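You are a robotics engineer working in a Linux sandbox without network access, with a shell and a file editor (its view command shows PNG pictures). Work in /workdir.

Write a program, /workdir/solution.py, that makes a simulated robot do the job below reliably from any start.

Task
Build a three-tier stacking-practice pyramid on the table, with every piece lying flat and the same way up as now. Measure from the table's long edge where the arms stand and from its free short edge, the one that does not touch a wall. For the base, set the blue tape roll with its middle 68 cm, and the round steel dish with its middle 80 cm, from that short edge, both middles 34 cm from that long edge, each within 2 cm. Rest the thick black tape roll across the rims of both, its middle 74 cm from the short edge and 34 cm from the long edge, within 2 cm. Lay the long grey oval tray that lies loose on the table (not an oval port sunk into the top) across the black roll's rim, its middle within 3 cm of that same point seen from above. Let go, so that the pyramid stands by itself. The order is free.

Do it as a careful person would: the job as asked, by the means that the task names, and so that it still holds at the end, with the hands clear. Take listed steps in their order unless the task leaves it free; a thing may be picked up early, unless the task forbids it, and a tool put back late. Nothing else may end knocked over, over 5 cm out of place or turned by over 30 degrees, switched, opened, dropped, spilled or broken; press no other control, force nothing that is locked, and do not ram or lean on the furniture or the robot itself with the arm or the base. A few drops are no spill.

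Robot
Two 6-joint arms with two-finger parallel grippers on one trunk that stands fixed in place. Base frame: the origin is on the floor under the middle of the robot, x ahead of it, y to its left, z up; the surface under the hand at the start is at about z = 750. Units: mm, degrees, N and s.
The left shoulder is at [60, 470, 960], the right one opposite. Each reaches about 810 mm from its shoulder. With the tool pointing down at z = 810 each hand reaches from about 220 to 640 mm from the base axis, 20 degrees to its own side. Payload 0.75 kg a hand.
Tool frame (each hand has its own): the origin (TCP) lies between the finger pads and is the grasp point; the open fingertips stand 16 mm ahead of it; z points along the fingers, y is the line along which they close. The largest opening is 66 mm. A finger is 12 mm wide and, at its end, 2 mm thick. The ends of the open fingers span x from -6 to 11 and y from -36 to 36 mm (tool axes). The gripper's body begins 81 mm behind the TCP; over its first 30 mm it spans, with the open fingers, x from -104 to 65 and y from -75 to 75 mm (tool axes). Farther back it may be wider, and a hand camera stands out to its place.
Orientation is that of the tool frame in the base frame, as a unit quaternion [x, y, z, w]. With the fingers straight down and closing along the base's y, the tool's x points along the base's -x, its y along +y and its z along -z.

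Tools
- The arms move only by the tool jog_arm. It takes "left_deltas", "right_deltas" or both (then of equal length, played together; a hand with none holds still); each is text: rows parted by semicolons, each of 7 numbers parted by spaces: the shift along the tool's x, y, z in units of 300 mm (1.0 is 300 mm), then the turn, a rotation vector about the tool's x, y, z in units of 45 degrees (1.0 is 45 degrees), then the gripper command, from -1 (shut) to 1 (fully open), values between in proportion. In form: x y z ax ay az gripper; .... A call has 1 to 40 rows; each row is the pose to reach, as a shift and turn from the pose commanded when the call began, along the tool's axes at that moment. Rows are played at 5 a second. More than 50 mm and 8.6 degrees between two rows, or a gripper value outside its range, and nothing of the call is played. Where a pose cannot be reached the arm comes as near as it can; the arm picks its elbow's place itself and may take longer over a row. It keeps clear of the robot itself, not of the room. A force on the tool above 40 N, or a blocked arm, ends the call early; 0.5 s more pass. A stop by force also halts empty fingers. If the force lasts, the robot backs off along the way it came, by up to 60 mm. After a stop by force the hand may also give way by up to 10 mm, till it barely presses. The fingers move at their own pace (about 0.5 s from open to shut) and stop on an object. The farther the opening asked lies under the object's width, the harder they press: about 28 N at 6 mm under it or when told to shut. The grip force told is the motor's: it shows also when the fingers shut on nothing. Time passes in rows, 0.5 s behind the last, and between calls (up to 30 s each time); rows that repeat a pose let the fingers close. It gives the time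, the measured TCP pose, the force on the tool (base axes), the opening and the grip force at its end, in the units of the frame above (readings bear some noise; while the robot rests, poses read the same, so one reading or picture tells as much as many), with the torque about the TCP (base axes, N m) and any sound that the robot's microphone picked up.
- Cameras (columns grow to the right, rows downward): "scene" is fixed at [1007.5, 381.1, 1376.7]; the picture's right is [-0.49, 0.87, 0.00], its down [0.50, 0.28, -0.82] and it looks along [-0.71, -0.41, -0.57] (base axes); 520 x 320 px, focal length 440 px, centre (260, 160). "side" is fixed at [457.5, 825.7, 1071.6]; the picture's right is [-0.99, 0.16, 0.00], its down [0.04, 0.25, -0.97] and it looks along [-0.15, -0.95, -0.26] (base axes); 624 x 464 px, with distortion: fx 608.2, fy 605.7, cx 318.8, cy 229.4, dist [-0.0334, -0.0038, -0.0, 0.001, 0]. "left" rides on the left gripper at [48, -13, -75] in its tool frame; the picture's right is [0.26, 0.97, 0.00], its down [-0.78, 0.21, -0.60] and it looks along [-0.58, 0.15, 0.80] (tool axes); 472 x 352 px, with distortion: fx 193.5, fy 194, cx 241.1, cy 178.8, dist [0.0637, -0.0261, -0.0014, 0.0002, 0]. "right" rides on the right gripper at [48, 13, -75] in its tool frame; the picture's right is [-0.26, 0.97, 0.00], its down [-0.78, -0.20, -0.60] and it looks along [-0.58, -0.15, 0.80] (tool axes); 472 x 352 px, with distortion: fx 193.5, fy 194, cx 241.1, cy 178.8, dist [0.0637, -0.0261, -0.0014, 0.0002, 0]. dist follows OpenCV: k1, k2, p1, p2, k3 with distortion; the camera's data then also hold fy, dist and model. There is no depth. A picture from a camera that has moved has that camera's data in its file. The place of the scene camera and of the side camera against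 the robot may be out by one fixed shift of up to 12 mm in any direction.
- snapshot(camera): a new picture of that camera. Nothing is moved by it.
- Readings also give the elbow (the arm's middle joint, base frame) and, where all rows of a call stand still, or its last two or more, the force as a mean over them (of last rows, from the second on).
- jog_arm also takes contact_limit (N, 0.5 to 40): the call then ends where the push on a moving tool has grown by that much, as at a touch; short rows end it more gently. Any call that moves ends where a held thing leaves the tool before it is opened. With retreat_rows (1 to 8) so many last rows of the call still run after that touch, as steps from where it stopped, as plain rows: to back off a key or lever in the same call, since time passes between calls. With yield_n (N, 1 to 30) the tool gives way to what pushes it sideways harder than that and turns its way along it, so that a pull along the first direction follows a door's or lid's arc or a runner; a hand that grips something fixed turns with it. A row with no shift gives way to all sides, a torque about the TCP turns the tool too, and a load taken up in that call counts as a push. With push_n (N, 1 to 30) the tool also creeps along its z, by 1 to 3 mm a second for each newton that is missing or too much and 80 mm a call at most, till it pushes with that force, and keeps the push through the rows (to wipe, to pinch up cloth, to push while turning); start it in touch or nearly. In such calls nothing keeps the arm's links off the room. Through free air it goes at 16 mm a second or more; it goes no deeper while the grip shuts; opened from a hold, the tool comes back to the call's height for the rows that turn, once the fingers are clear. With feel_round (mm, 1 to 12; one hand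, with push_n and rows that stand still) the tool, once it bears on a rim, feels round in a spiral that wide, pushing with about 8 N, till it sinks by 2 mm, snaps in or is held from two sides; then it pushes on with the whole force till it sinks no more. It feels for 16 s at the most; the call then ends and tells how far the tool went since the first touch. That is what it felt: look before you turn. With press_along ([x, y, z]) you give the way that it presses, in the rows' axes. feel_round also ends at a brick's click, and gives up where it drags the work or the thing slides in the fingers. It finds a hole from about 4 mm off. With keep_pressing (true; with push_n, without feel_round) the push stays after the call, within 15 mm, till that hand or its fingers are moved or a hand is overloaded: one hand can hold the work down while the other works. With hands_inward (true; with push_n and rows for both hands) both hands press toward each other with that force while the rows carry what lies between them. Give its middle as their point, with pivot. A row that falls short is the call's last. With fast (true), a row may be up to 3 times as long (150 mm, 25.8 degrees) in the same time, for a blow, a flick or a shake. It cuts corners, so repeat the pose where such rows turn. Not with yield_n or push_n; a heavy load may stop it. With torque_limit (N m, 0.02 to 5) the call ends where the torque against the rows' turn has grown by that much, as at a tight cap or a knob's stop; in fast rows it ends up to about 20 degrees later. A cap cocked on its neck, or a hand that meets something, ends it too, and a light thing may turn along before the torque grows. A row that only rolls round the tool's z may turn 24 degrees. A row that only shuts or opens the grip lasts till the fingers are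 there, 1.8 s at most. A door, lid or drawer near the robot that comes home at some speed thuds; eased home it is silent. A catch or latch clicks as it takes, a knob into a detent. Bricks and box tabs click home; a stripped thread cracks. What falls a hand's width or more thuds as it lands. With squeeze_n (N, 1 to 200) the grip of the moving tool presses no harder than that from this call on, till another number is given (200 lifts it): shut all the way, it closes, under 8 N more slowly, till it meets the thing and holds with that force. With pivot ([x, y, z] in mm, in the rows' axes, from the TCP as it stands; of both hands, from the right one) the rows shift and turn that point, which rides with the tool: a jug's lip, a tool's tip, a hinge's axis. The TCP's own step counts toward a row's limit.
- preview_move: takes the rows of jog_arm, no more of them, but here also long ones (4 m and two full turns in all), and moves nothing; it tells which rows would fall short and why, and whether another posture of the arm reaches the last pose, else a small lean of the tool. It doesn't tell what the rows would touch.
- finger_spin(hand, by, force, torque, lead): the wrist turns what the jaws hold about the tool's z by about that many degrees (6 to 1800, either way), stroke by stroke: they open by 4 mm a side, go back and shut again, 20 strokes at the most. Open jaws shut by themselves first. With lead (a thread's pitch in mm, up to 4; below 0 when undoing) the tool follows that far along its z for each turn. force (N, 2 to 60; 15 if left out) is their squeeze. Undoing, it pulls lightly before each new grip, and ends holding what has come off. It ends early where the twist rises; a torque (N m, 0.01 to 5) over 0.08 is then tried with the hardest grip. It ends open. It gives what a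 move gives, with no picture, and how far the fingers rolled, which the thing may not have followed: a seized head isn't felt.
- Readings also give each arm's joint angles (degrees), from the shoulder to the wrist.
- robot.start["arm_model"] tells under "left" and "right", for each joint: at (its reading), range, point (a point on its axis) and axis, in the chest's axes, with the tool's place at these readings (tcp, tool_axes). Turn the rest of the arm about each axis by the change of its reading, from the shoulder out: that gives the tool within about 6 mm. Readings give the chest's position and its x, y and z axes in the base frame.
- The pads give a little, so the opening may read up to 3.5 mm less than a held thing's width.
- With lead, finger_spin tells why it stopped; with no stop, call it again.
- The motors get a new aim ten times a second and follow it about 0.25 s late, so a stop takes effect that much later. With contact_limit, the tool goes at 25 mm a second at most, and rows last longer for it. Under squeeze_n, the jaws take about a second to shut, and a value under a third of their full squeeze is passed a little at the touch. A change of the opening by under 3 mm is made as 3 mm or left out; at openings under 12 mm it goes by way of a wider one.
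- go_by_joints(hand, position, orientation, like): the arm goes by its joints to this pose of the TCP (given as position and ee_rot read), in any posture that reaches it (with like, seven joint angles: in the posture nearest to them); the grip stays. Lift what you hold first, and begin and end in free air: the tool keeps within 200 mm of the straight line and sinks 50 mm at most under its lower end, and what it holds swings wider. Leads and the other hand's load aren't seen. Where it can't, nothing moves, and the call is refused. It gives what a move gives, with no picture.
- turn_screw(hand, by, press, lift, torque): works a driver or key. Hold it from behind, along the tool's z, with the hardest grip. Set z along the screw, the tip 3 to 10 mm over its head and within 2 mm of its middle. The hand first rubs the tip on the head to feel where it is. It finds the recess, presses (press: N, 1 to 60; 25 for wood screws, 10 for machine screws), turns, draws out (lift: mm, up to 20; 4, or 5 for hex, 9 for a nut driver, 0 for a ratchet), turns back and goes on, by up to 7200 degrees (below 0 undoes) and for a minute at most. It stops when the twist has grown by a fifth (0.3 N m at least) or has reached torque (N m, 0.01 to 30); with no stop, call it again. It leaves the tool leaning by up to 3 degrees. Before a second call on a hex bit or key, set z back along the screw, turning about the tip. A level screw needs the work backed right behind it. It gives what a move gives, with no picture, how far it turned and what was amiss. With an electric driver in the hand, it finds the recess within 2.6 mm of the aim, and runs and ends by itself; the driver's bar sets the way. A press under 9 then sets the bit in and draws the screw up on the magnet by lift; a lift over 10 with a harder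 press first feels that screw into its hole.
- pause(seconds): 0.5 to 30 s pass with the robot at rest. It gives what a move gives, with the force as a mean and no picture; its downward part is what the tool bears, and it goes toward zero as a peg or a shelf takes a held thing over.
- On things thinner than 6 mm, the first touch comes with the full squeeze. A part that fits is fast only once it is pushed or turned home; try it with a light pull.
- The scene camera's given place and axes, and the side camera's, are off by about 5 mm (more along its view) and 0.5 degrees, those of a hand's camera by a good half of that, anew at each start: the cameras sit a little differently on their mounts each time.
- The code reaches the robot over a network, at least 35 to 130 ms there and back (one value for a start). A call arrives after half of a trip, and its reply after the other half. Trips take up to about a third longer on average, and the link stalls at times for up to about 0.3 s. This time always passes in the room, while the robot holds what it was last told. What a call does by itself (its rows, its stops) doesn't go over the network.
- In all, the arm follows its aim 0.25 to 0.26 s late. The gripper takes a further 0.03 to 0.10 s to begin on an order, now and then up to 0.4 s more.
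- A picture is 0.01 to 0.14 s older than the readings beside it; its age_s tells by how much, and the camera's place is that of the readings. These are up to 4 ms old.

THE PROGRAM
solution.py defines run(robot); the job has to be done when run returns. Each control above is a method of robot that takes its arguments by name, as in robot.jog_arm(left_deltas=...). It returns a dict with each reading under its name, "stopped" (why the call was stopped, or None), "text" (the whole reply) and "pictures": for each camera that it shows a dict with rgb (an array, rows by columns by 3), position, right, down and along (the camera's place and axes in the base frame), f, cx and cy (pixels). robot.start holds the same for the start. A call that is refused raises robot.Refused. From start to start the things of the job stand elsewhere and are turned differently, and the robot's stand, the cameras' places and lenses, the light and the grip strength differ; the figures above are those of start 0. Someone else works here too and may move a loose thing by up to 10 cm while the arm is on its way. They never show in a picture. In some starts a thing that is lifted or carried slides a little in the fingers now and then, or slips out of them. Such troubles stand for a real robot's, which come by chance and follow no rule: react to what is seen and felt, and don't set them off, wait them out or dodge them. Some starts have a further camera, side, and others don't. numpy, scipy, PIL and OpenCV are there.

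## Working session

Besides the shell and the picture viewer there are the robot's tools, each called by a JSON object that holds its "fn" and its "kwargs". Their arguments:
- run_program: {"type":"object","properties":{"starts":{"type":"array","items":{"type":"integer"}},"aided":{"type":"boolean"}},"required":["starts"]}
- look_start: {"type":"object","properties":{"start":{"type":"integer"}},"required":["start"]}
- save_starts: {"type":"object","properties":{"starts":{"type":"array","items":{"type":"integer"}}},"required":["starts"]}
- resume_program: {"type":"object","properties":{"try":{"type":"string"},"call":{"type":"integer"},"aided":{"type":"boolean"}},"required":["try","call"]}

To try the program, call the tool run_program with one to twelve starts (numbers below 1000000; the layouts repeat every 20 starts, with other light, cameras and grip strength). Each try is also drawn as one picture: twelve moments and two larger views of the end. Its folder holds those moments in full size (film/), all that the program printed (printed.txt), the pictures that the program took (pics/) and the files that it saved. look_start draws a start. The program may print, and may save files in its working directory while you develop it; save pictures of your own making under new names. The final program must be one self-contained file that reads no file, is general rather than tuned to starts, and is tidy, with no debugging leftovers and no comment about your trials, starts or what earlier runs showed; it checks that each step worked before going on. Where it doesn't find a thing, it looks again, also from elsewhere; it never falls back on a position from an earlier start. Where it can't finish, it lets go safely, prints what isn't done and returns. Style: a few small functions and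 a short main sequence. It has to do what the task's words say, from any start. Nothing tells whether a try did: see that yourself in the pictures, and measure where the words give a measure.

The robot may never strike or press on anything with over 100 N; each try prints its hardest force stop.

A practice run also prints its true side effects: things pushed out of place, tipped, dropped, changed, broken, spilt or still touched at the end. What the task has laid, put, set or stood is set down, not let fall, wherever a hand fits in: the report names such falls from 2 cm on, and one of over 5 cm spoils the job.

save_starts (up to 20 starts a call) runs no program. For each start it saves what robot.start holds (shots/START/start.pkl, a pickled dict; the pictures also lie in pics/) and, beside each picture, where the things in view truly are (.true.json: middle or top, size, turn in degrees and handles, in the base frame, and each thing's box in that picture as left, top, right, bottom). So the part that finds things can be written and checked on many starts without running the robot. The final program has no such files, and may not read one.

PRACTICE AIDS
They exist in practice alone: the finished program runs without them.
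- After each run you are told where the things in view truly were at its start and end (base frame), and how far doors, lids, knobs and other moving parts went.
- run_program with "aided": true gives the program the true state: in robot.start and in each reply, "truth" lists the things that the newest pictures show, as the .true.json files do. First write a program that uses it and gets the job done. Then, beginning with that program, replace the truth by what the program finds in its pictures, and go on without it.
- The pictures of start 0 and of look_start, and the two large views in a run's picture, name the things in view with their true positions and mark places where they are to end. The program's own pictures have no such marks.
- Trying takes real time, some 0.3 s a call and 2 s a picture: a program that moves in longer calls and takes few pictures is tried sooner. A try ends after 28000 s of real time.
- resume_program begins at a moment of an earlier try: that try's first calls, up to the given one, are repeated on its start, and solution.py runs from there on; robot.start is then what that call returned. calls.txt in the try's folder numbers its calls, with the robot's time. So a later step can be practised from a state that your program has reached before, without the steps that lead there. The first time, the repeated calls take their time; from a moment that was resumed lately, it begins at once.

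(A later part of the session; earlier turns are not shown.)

{"fn": "run_program", "kwargs": {"starts": [8202,8223,8245,8266,8287,8309,8330,8352,8376,8398]}}

```text
start 8202: the program ran to its end; ended at 233 s after 166 calls; force stops 0; side effects: none; picture: runs/033_start8202/film.png
truly, at the start (base frame, mm): masking tape middle [295.0, 250.0, 762.0], turned 83.0 degrees; left table side top [600.0, 60.0, 750.0], turned -90.0 degrees; steel parts dish middle [532.0, -124.0, 762.0], turned -2.0 degrees; duct tape middle [262.0, 85.0, 774.0], turned -33.0 degrees; left cable port cover middle [235.0, -138.0, 761.0], turned -90.0 degrees; screw practice block middle [517.0, 400.0, 767.0], turned -90.0 degrees
truly, at the end (base frame, mm): masking tape middle [546.0, 121.0, 762.0], turned 94.0 degrees; left table side top [600.0, 60.0, 750.0], turned -90.0 degrees; steel parts dish middle [544.0, -2.0, 762.0], turned -15.0 degrees; duct tape middle [542.0, 60.0, 799.0], turned -28.0 degrees; left cable port cover middle [543.0, 64.0, 834.0], turned -29.0 degrees; big cross-head screw middle [517.0, 450.0, 788.0], turned to 1080.0 degrees (shut 0.0, open 1080.0); screw practice block middle [517.0, 400.0, 767.0], turned -90.0 degrees; right wing nut middle [400.0, 620.0, 771.0], turned -90.0 degrees; steel stud plate middle [400.0, 650.0, 762.0], turned -90.0 degrees; left wing nut middle [400.0, 680.0, 771.0], turned -90.0 degrees
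truly, parts that move: big cross-head screw turns from 0 (shut) to 1080 (open) degrees: 1080 at the start, 1080 to 1080 on the way, 1080 at the end; battery tester slider slides from 0 (shut) to 16 (open) mm: -0 at the start, -0 to -0 on the way, -0 at the end; slotted screw turns from 0 (shut) to 1080 (open) degrees: 1080 at the start, 1080 to 1080 on the way, 1080 at the end; small cross-head screw turns from 0 (shut) to 1080 (open) degrees: 1080 at the start, 1080 to 1080 on the way, 1080 at the end
The pyramid stands.

start 8223: the program ran to its end; ended at 364 s after 231 calls; force stops 0; side effects: none; picture: runs/033_start8223/film.png
truly, at the start (base frame, mm): masking tape middle [385.0, 272.0, 762.0], turned -102.0 degrees; left table side top [550.0, 10.0, 750.0], turned -90.0 degrees; steel parts dish middle [430.0, -130.0, 762.0], turned -90.0 degrees; duct tape middle [331.0, 108.0, 774.0], turned -178.0 degrees; left cable port cover middle [219.0, -22.0, 761.0], turned -90.0 degrees; screw practice block middle [520.0, 420.0, 767.0], turned -90.0 degrees
truly, at the end (base frame, mm): masking tape middle [494.0, 73.0, 762.0], turned -105.0 degrees; left table side top [550.0, 10.0, 750.0], turned -90.0 degrees; steel parts dish middle [490.0, -51.0, 762.0], turned 76.0 degrees; duct tape middle [491.0, 14.0, 799.0], turned 160.0 degrees; left cable port cover middle [493.0, 13.0, 834.0], turned -1.0 degrees; big cross-head screw middle [520.0, 470.0, 788.0], turned to 1080.0 degrees (shut 0.0, open 1080.0); screw practice block middle [520.0, 420.0, 767.0], turned -90.0 degrees; right wing nut middle [350.0, 570.0, 771.0], turned -90.0 degrees; steel stud plate middle [350.0, 600.0, 762.0], turned -90.0 degrees; left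 wing nut middle [350.0, 630.0, 771.0], turned -90.0 degrees; battery tester slider middle [525.0, 652.0, 778.0], slid to -0.0 (shut 0.0, open 16.0); battery tester middle [550.0, 620.0, 765.0], turned -90.0 degrees
truly, parts that move: big cross-head screw turns from 0 (shut) to 1080 (open) degrees: 1080 at the start, 1080 to 1080 on the way, 1080 at the end; battery tester slider slides from 0 (shut) to 16 (open) mm: -0 at the start, -0 to -0 on the way, -0 at the end; test box switch turns from -9 (shut) to 9 (open) degrees: -9 at the start, -9 to -9 on the way, -9 at the end; slotted screw turns from 0 (shut) to 1080 (open) degrees: 1080 at the start, 1080 to 1080 on the way, 1080 at the end; small cross-head screw turns from 0 (shut) to 1080 (open) degrees: 1080 at the start, 1080 to 1080 on the way, 1080 at the end
Looking again: the right arm was stopped in row 4 (right hand): the held thing left the tool; the commanded pose is now the measured one.
Looking again: the black tape roll is not where it was.
Looking again: the left arm was stopped in row 6 (left hand): the held thing left the tool; the commanded pose is now the measured one.
The pyramid stands.

start 8245: the program ran to its end; ended at 200 s after 140 calls; force stops 0; side effects: none; picture: runs/033_start8245/film.png
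truly, at the start (base frame, mm): masking tape middle [260.0, 240.0, 762.0], turned -90.0 degrees; left table side top [550.0, 60.0, 750.0], turned -90.0 degrees; steel parts dish middle [418.0, -134.0, 762.0], turned 75.0 degrees; duct tape middle [245.0, 51.0, 774.0], turned -107.0 degrees; left cable port cover middle [281.0, -208.0, 761.0], turned -90.0 degrees; screw practice block middle [410.0, 400.0, 767.0], turned -90.0 degrees
truly, at the end (base frame, mm): masking tape middle [491.0, 123.0, 762.0], turned -79.0 degrees; left table side top [550.0, 60.0, 750.0], turned -90.0 degrees; steel parts dish middle [489.0, -1.0, 762.0], turned 62.0 degrees; duct tape middle [490.0, 64.0, 799.0], turned -107.0 degrees; left cable port cover middle [489.0, 58.0, 834.0], turned -137.0 degrees; big cross-head screw middle [410.0, 450.0, 788.0], turned to 1080.0 degrees (shut 0.0, open 1080.0); screw practice block middle [410.0, 400.0, 767.0], turned -90.0 degrees; right wing nut middle [350.0, 620.0, 771.0], turned -90.0 degrees; steel stud plate middle [350.0, 650.0, 762.0], turned -90.0 degrees; left wing nut middle [350.0, 680.0, 771.0], turned -90.0 degrees
truly, parts that move: slotted screw turns from 0 (shut) to 1080 (open) degrees: 1080 at the start, 1080 to 1080 on the way, 1080 at the end; small cross-head screw turns from 0 (shut) to 1080 (open) degrees: 1080 at the start, 1080 to 1080 on the way, 1080 at the end; big cross-head screw turns from 0 (shut) to 1080 (open) degrees: 1080 at the start, 1080 to 1080 on the way, 1080 at the end; battery tester slider slides from 0 (shut) to 16 (open) mm: -0 at the start, -0 to -0 on the way, -0 at the end
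The pyramid stands.

start 8266: the program ran to its end; ended at 208 s after 147 calls; force stops 0; side effects: none; picture: runs/033_start8266/film.png
truly, at the start (base frame, mm): masking tape middle [370.0, 268.0, 762.0], turned -90.0 degrees; left table side top [550.0, 10.0, 750.0], turned -90.0 degrees; steel parts dish middle [532.0, -66.0, 762.0], turned 76.0 degrees; duct tape middle [276.0, 108.0, 774.0], turned 5.0 degrees; left cable port cover middle [218.0, -70.0, 761.0], turned -90.0 degrees
truly, at the end (base frame, mm): masking tape middle [494.0, 73.0, 762.0], turned -90.0 degrees; left table side top [550.0, 10.0, 750.0], turned -90.0 degrees; steel parts dish middle [491.0, -47.0, 762.0], turned 73.0 degrees; duct tape middle [490.0, 14.0, 799.0], turned 32.0 degrees; left cable port cover middle [493.0, 16.0, 834.0], turned -29.0 degrees; right wing nut middle [350.0, 570.0, 771.0], turned -90.0 degrees; screw practice block middle [520.0, 428.0, 767.0], turned -90.0 degrees; steel stud plate middle [350.0, 600.0, 762.0], turned -90.0 degrees; left wing nut middle [350.0, 630.0, 771.0], turned -90.0 degrees; battery tester slider middle [525.0, 652.0, 778.0], slid to -0.0 (shut 0.0, open 16.0); battery tester middle [550.0, 620.0, 765.0], turned -90.0 degrees
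truly, parts that move: big cross-head screw turns from 0 (shut) to 1080 (open) degrees: 1080 at the start, 1080 to 1080 on the way, 1080 at the end; battery tester slider slides from 0 (shut) to 16 (open) mm: -0 at the start, -0 to -0 on the way, -0 at the end; test box switch turns from -9 (shut) to 9 (open) degrees: -9 at the start, -9 to -9 on the way, -9 at the end; slotted screw turns from 0 (shut) to 1080 (open) degrees: 1080 at the start, 1080 to 1080 on the way, 1080 at the end; small cross-head screw turns from 0 (shut) to 1080 (open) degrees: 1080 at the start, 1080 to 1080 on the way, 1080 at the end
Looking again: the left arm was stopped in row 4 (left hand): the held thing left the tool; the commanded pose is now the measured one.
The pyramid stands.

start 8287: the program ran to its end; ended at 300 s after 216 calls; force stops 0; side effects: none; picture: runs/033_start8287/film.png
truly, at the start (base frame, mm): masking tape middle [480.0, 93.0, 762.0], turned -13.0 degrees; left table side top [650.0, 110.0, 750.0], turned -90.0 degrees; steel parts dish middle [530.0, -178.0, 762.0], turned -90.0 degrees; duct tape middle [314.0, 57.0, 774.0], turned 11.0 degrees; left cable port cover middle [303.0, -189.0, 761.0], turned -90.0 degrees
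truly, at the end (base frame, mm): masking tape middle [590.0, 176.0, 762.0], turned -11.0 degrees; left table side top [650.0, 110.0, 750.0], turned -90.0 degrees; steel parts dish middle [592.0, 53.0, 762.0], turned -94.0 degrees; duct tape middle [594.0, 115.0, 799.0], turned 11.0 degrees; left cable port cover middle [593.0, 117.0, 834.0], turned 167.0 degrees; slotted screw middle [620.0, 322.0, 787.0], turned to 1080.0 degrees (shut 0.0, open 1080.0); screw practice block middle [620.0, 372.0, 767.0], turned -90.0 degrees; right wing nut middle [450.0, 670.0, 771.0], turned -90.0 degrees
truly, parts that move: big cross-head screw turns from 0 (shut) to 1080 (open) degrees: 1080 at the start, 1080 to 1080 on the way, 1080 at the end; battery tester slider slides from 0 (shut) to 16 (open) mm: -0 at the start, -0 to -0 on the way, -0 at the end; slotted screw turns from 0 (shut) to 1080 (open) degrees: 1080 at the start, 1080 to 1080 on the way, 1080 at the end; small cross-head screw turns from 0 (shut) to 1080 (open) degrees: 1080 at the start, 1080 to 1080 on the way, 1080 at the end
Looking again: the oval tray is not where it was.
The pyramid stands.

start 8309: the program ran to its end; ended at 191 s after 141 calls; force stops 0; side effects: none; picture: runs/033_start8309/film.png
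truly, at the start (base frame, mm): masking tape middle [267.0, 324.0, 762.0], turned 177.0 degrees; left table side top [600.0, 60.0, 750.0], turned -90.0 degrees; steel parts dish middle [384.0, -150.0, 762.0], turned -90.0 degrees; duct tape middle [330.0, 63.0, 774.0], turned -13.0 degrees; left cable port cover middle [256.0, -229.0, 761.0], turned -90.0 degrees; screw practice block middle [474.0, 400.0, 767.0], turned -90.0 degrees; big cross-head screw middle [474.0, 450.0, 788.0], turned to 1080.0 degrees (shut 0.0, open 1080.0)
truly, at the end (base frame, mm): masking tape middle [543.0, 123.0, 762.0], turned -153.0 degrees; left table side top [600.0, 60.0, 750.0], turned -90.0 degrees; steel parts dish middle [545.0, 2.0, 762.0], turned -105.0 degrees; duct tape middle [539.0, 56.0, 799.0], turned -17.0 degrees; left cable port cover middle [540.0, 56.0, 834.0], turned -136.0 degrees; screw practice block middle [474.0, 400.0, 767.0], turned -90.0 degrees; right wing nut middle [400.0, 620.0, 771.0], turned -90.0 degrees; steel stud plate middle [400.0, 650.0, 762.0], turned -90.0 degrees; left wing nut middle [400.0, 680.0, 771.0], turned -90.0 degrees
truly, parts that move: big cross-head screw turns from 0 (shut) to 1080 (open) degrees: 1080 at the start, 1080 to 1080 on the way, 1080 at the end; battery tester slider slides from 0 (shut) to 16 (open) mm: -0 at the start, -0 to -0 on the way, -0 at the end; slotted screw turns from 0 (shut) to 1080 (open) degrees: 1080 at the start, 1080 to 1080 on the way, 1080 at the end; small cross-head screw turns from 0 (shut) to 1080 (open) degrees: 1080 at the start, 1080 to 1080 on the way, 1080 at the end
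The pyramid stands.

start 8330: the program ran to its end; ended at 259 s after 177 calls; force stops 0; side effects: none; picture: runs/033_start8330/film.png
truly, at the start (base frame, mm): masking tape middle [396.0, 130.0, 762.0], turned 90.0 degrees; left table side top [600.0, 60.0, 750.0], turned -90.0 degrees; steel parts dish middle [367.0, -150.0, 762.0], turned -90.0 degrees; duct tape middle [257.0, 146.0, 774.0], turned 102.0 degrees; left cable port cover middle [241.0, -111.0, 761.0], turned -90.0 degrees; screw practice block middle [457.0, 400.0, 767.0], turned -90.0 degrees
truly, at the end (base frame, mm): masking tape middle [544.0, 125.0, 762.0], turned 106.0 degrees; left table side top [600.0, 60.0, 750.0], turned -90.0 degrees; steel parts dish middle [545.0, 3.0, 762.0], turned -100.0 degrees; duct tape middle [545.0, 68.0, 799.0], turned 92.0 degrees; left cable port cover middle [543.0, 68.0, 834.0], turned -30.0 degrees; big cross-head screw middle [457.0, 450.0, 788.0], turned to 1080.0 degrees (shut 0.0, open 1080.0); screw practice block middle [457.0, 400.0, 767.0], turned -90.0 degrees; right wing nut middle [400.0, 620.0, 771.0], turned -90.0 degrees; steel stud plate middle [400.0, 650.0, 762.0], turned -90.0 degrees; left wing nut middle [400.0, 680.0, 771.0], turned -90.0 degrees
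truly, parts that move: big cross-head screw turns from 0 (shut) to 1080 (open) degrees: 1080 at the start, 1080 to 1080 on the way, 1080 at the end; battery tester slider slides from 0 (shut) to 16 (open) mm: -0 at the start, -0 to -0 on the way, -0 at the end; slotted screw turns from 0 (shut) to 1080 (open) degrees: 1080 at the start, 1080 to 1080 on the way, 1080 at the end; small cross-head screw turns from 0 (shut) to 1080 (open) degrees: 1080 at the start, 1080 to 1080 on the way, 1080 at the end
Looking again: the steel dish is not where it was.
Looking again: the left arm was stopped in row 7 (left hand): the held thing left the tool; the commanded pose is now the measured one.
The pyramid stands.

start 8352: the program ran to its end; ended at 210 s after 145 calls; force stops 0; side effects: none; picture: runs/033_start8352/film.png
truly, at the start (base frame, mm): masking tape middle [341.0, 179.0, 762.0], turned 102.0 degrees; left table side top [550.0, 10.0, 750.0], turned -90.0 degrees; steel parts dish middle [376.0, -200.0, 762.0], turned -90.0 degrees; duct tape middle [274.0, -11.0, 774.0], turned -24.0 degrees; left cable port cover middle [254.0, -203.0, 761.0], turned -90.0 degrees; slotted screw middle [466.0, 300.0, 787.0], turned to 1080.0 degrees (shut 0.0, open 1080.0); small cross-head screw middle [466.0, 350.0, 787.0], turned to 1080.0 degrees (shut 0.0, open 1080.0); screw practice block middle [466.0, 350.0, 767.0], turned -90.0 degrees; big cross-head screw middle [466.0, 400.0, 788.0], turned to 1080.0 degrees (shut 0.0, open 1080.0)
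truly, at the end (base frame, mm): masking tape middle [495.0, 69.0, 762.0], turned 86.0 degrees; left table side top [550.0, 10.0, 750.0], turned -90.0 degrees; steel parts dish middle [492.0, -51.0, 762.0], turned -122.0 degrees; duct tape middle [490.0, 17.0, 799.0], turned -23.0 degrees; left cable port cover middle [490.0, 7.0, 834.0], turned -153.0 degrees; small cross-head screw middle [466.0, 350.0, 787.0], turned to 1080.0 degrees (shut 0.0, open 1080.0); slotted screw middle [466.0, 300.0, 787.0], turned to 1080.0 degrees (shut 0.0, open 1080.0); screw practice block middle [466.0, 350.0, 767.0], turned -90.0 degrees; right wing nut middle [350.0, 570.0, 771.0], turned -90.0 degrees; steel stud plate middle [350.0, 600.0, 762.0], turned -90.0 degrees; left wing nut middle [350.0, 630.0, 771.0], turned -90.0 degrees; battery tester slider middle [525.0, 652.0, 778.0], slid to -0.0 (shut 0.0, open 16.0); battery tester middle [550.0, 620.0, 765.0], turned -90.0 degrees
truly, parts that move: slotted screw turns from 0 (shut) to 1080 (open) degrees: 1080 at the start, 1080 to 1080 on the way, 1080 at the end; small cross-head screw turns from 0 (shut) to 1080 (open) degrees: 1080 at the start, 1080 to 1080 on the way, 1080 at the end; big cross-head screw turns from 0 (shut) to 1080 (open) degrees: 1080 at the start, 1080 to 1080 on the way, 1080 at the end; battery tester slider slides from 0 (shut) to 16 (open) mm: -0 at the start, -0 to -0 on the way, -0 at the end; left tray link turns from 0 (shut) to 120 (open) degrees: 120 at the start, 120 to 120 on the way, 120 at the end
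Looking again: the steel dish is not where it was.
The pyramid stands.

start 8376: the program ran to its end; ended at 208 s after 140 calls; force stops 0; side effects: none; picture: runs/033_start8376/film.png
truly, at the start (base frame, mm): masking tape middle [370.0, 249.0, 762.0], turned -90.0 degrees; left table side top [550.0, 10.0, 750.0], turned -90.0 degrees; steel parts dish middle [449.0, -60.0, 762.0], turned -102.0 degrees; duct tape middle [257.0, 86.0, 774.0], turned -143.0 degrees; left cable port cover middle [222.0, -155.0, 761.0], turned -90.0 degrees; slotted screw middle [520.0, 359.0, 787.0], turned to 1080.0 degrees (shut 0.0, open 1080.0); screw practice block middle [520.0, 409.0, 767.0], turned -90.0 degrees
truly, at the end (base frame, mm): masking tape middle [488.0, 73.0, 762.0], turned -79.0 degrees; left table side top [550.0, 10.0, 750.0], turned -90.0 degrees; steel parts dish middle [495.0, -47.0, 762.0], turned -102.0 degrees; duct tape middle [488.0, 14.0, 799.0], turned -142.0 degrees; left cable port cover middle [492.0, 9.0, 834.0], turned -153.0 degrees; slotted screw middle [520.0, 359.0, 787.0], turned to 1080.0 degrees (shut 0.0, open 1080.0); right wing nut middle [350.0, 570.0, 771.0], turned -90.0 degrees; screw practice block middle [520.0, 409.0, 767.0], turned -90.0 degrees; steel stud plate middle [350.0, 600.0, 762.0], turned -90.0 degrees; left wing nut middle [350.0, 630.0, 771.0], turned -90.0 degrees; battery tester slider middle [525.0, 652.0, 778.0], slid to -0.0 (shut 0.0, open 16.0); battery tester middle [550.0, 620.0, 765.0], turned -90.0 degrees
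truly, parts that move: slotted screw turns from 0 (shut) to 1080 (open) degrees: 1080 at the start, 1080 to 1080 on the way, 1080 at the end; big cross-head screw turns from 0 (shut) to 1080 (open) degrees: 1080 at the start, 1080 to 1080 on the way, 1080 at the end; battery tester slider slides from 0 (shut) to 16 (open) mm: -0 at the start, -0 to -0 on the way, -0 at the end; small cross-head screw turns from 0 (shut) to 1080 (open) degrees: 1080 at the start, 1080 to 1080 on the way, 1080 at the end; test box switch turns from -9 (shut) to 9 (open) degrees: -9 at the start, -9 to -9 on the way, -9 at the end
Looking again: the blue tape roll is not where it was.
The pyramid stands.

start 8398: the program ran to its end; ended at 183 s after 129 calls; force stops 0; side effects: none; picture: runs/033_start8398/film.png
truly, at the start (base frame, mm): masking tape middle [276.0, 260.0, 762.0], turned -92.0 degrees; left table side top [500.0, 110.0, 750.0], turned -90.0 degrees; steel parts dish middle [391.0, -81.0, 762.0], turned 84.0 degrees; duct tape middle [279.0, 65.0, 774.0], turned 99.0 degrees; left cable port cover middle [246.0, -203.0, 761.0], turned -90.0 degrees; screw practice block middle [470.0, 387.0, 767.0], turned -90.0 degrees
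truly, at the end (base frame, mm): masking tape middle [442.0, 173.0, 762.0], turned -88.0 degrees; left table side top [500.0, 110.0, 750.0], turned -90.0 degrees; steel parts dish middle [438.0, 51.0, 762.0], turned 80.0 degrees; duct tape middle [440.0, 114.0, 799.0], turned 100.0 degrees; left cable port cover middle [440.0, 105.0, 834.0], turned -138.0 degrees; screw practice block middle [470.0, 387.0, 767.0], turned -90.0 degrees; big cross-head screwdriver middle [395.0, -675.0, 760.0], turned -72.0 degrees; right wing nut middle [300.0, 670.0, 771.0], turned -90.0 degrees; mains tester screwdriver middle [464.0, -669.0, 756.0], turned -61.0 degrees; steel stud plate middle [300.0, 700.0, 762.0], turned -90.0 degrees; toolbox latch middle [541.0, -689.0, 810.0], turned to 160.0 degrees (shut 0.0, open 160.0)
truly, parts that move: left tray link turns from 0 (shut) to 120 (open) degrees: 120 at the start, 120 to 120 on the way, 120 at the end; toolbox latch turns from 0 (shut) to 160 (open) degrees: 160 at the start, 160 to 160 on the way, 160 at the end; big cross-head screw turns from 0 (shut) to 1080 (open) degrees: 1080 at the start, 1080 to 1080 on the way, 1080 at the end; battery tester slider slides from 0 (shut) to 16 (open) mm: -0 at the start, -0 to -0 on the way, -0 at the end; test box switch turns from -9 (shut) to 9 (open) degrees: -9 at the start, -9 to -9 on the way, -9 at the end; slotted screw turns from 0 (shut) to 1080 (open) degrees: 1080 at the start, 1080 to 1080 on the way, 1080 at the end
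The pyramid stands.
```

View /workdir/runs/032_start8177/film.png

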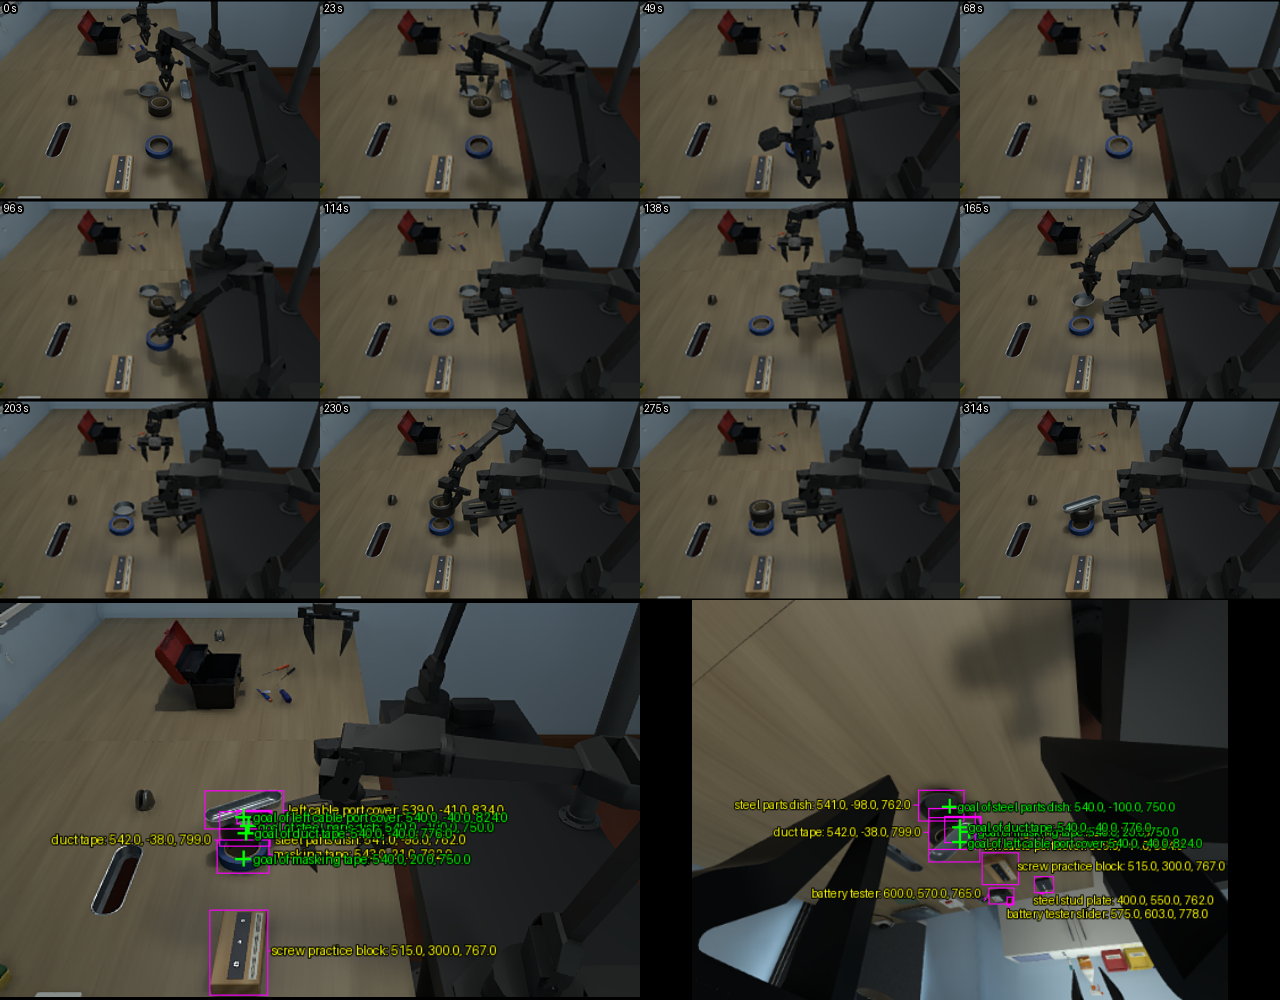

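```bash
cd /workdir && cmp solution.py dev/final_v5.py && cmp solution.py runs/033_start8398/solution.py && echo "solution.py is the tested file" && python - <<'EOF'
import glob,cv2,numpy as np
rows=[]
for s in (8223,8266,8330):
    fs=sorted(glob.glob(f'runs/033_start{s}/pics/*.png'))
    hand=[f for f in fs if 'left' in f or 'right' in f]
    scene=[f for f in fs if 'scene' in f]
    print(s,hand[-1],scene[-1])
    a=cv2.resize(cv2.imread(hand[-1]),(708,528),interpolation=cv2.INTER_CUBIC)
    b=cv2.imread(scene[-1])[100:260,130:345]; b=cv2.resize(b,(708,528),interpolation=cv2.INTER_CUBIC)
    rows.append(np.hstack([a,b]))
im=np.vstack(rows); cv2.imwrite('/tmp/ends.png',(255*(im/255.)**.7).astype(np.uint8))
EOF
```

```text
solution.py is the tested file
8223 runs/033_start8223/pics/262_left.png runs/033_start8223/pics/254_scene.png
8266 runs/033_start8266/pics/169_left.png runs/033_start8266/pics/172_scene.png
8330 runs/033_start8330/pics/206_left.png runs/033_start8330/pics/197_scene.png
```

View /tmp/ends.png

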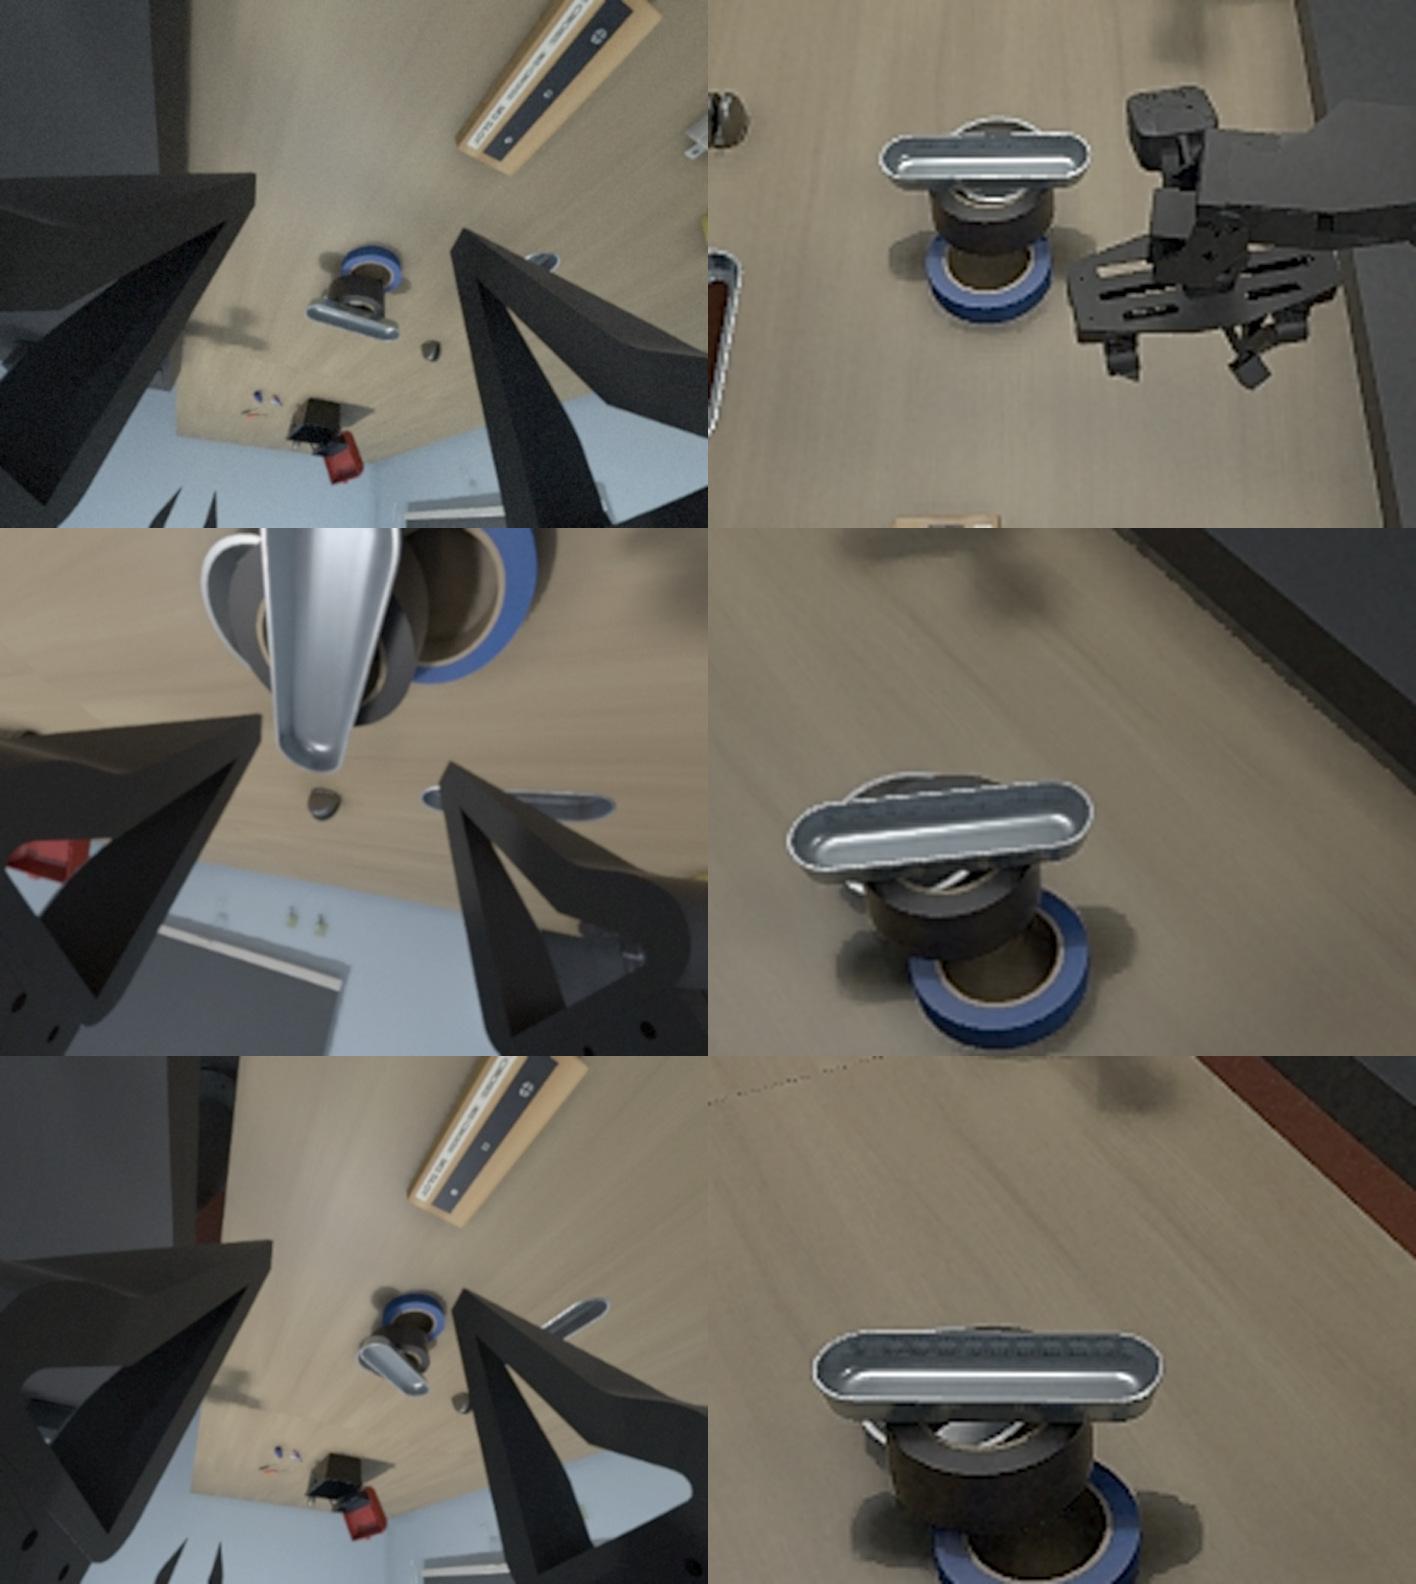

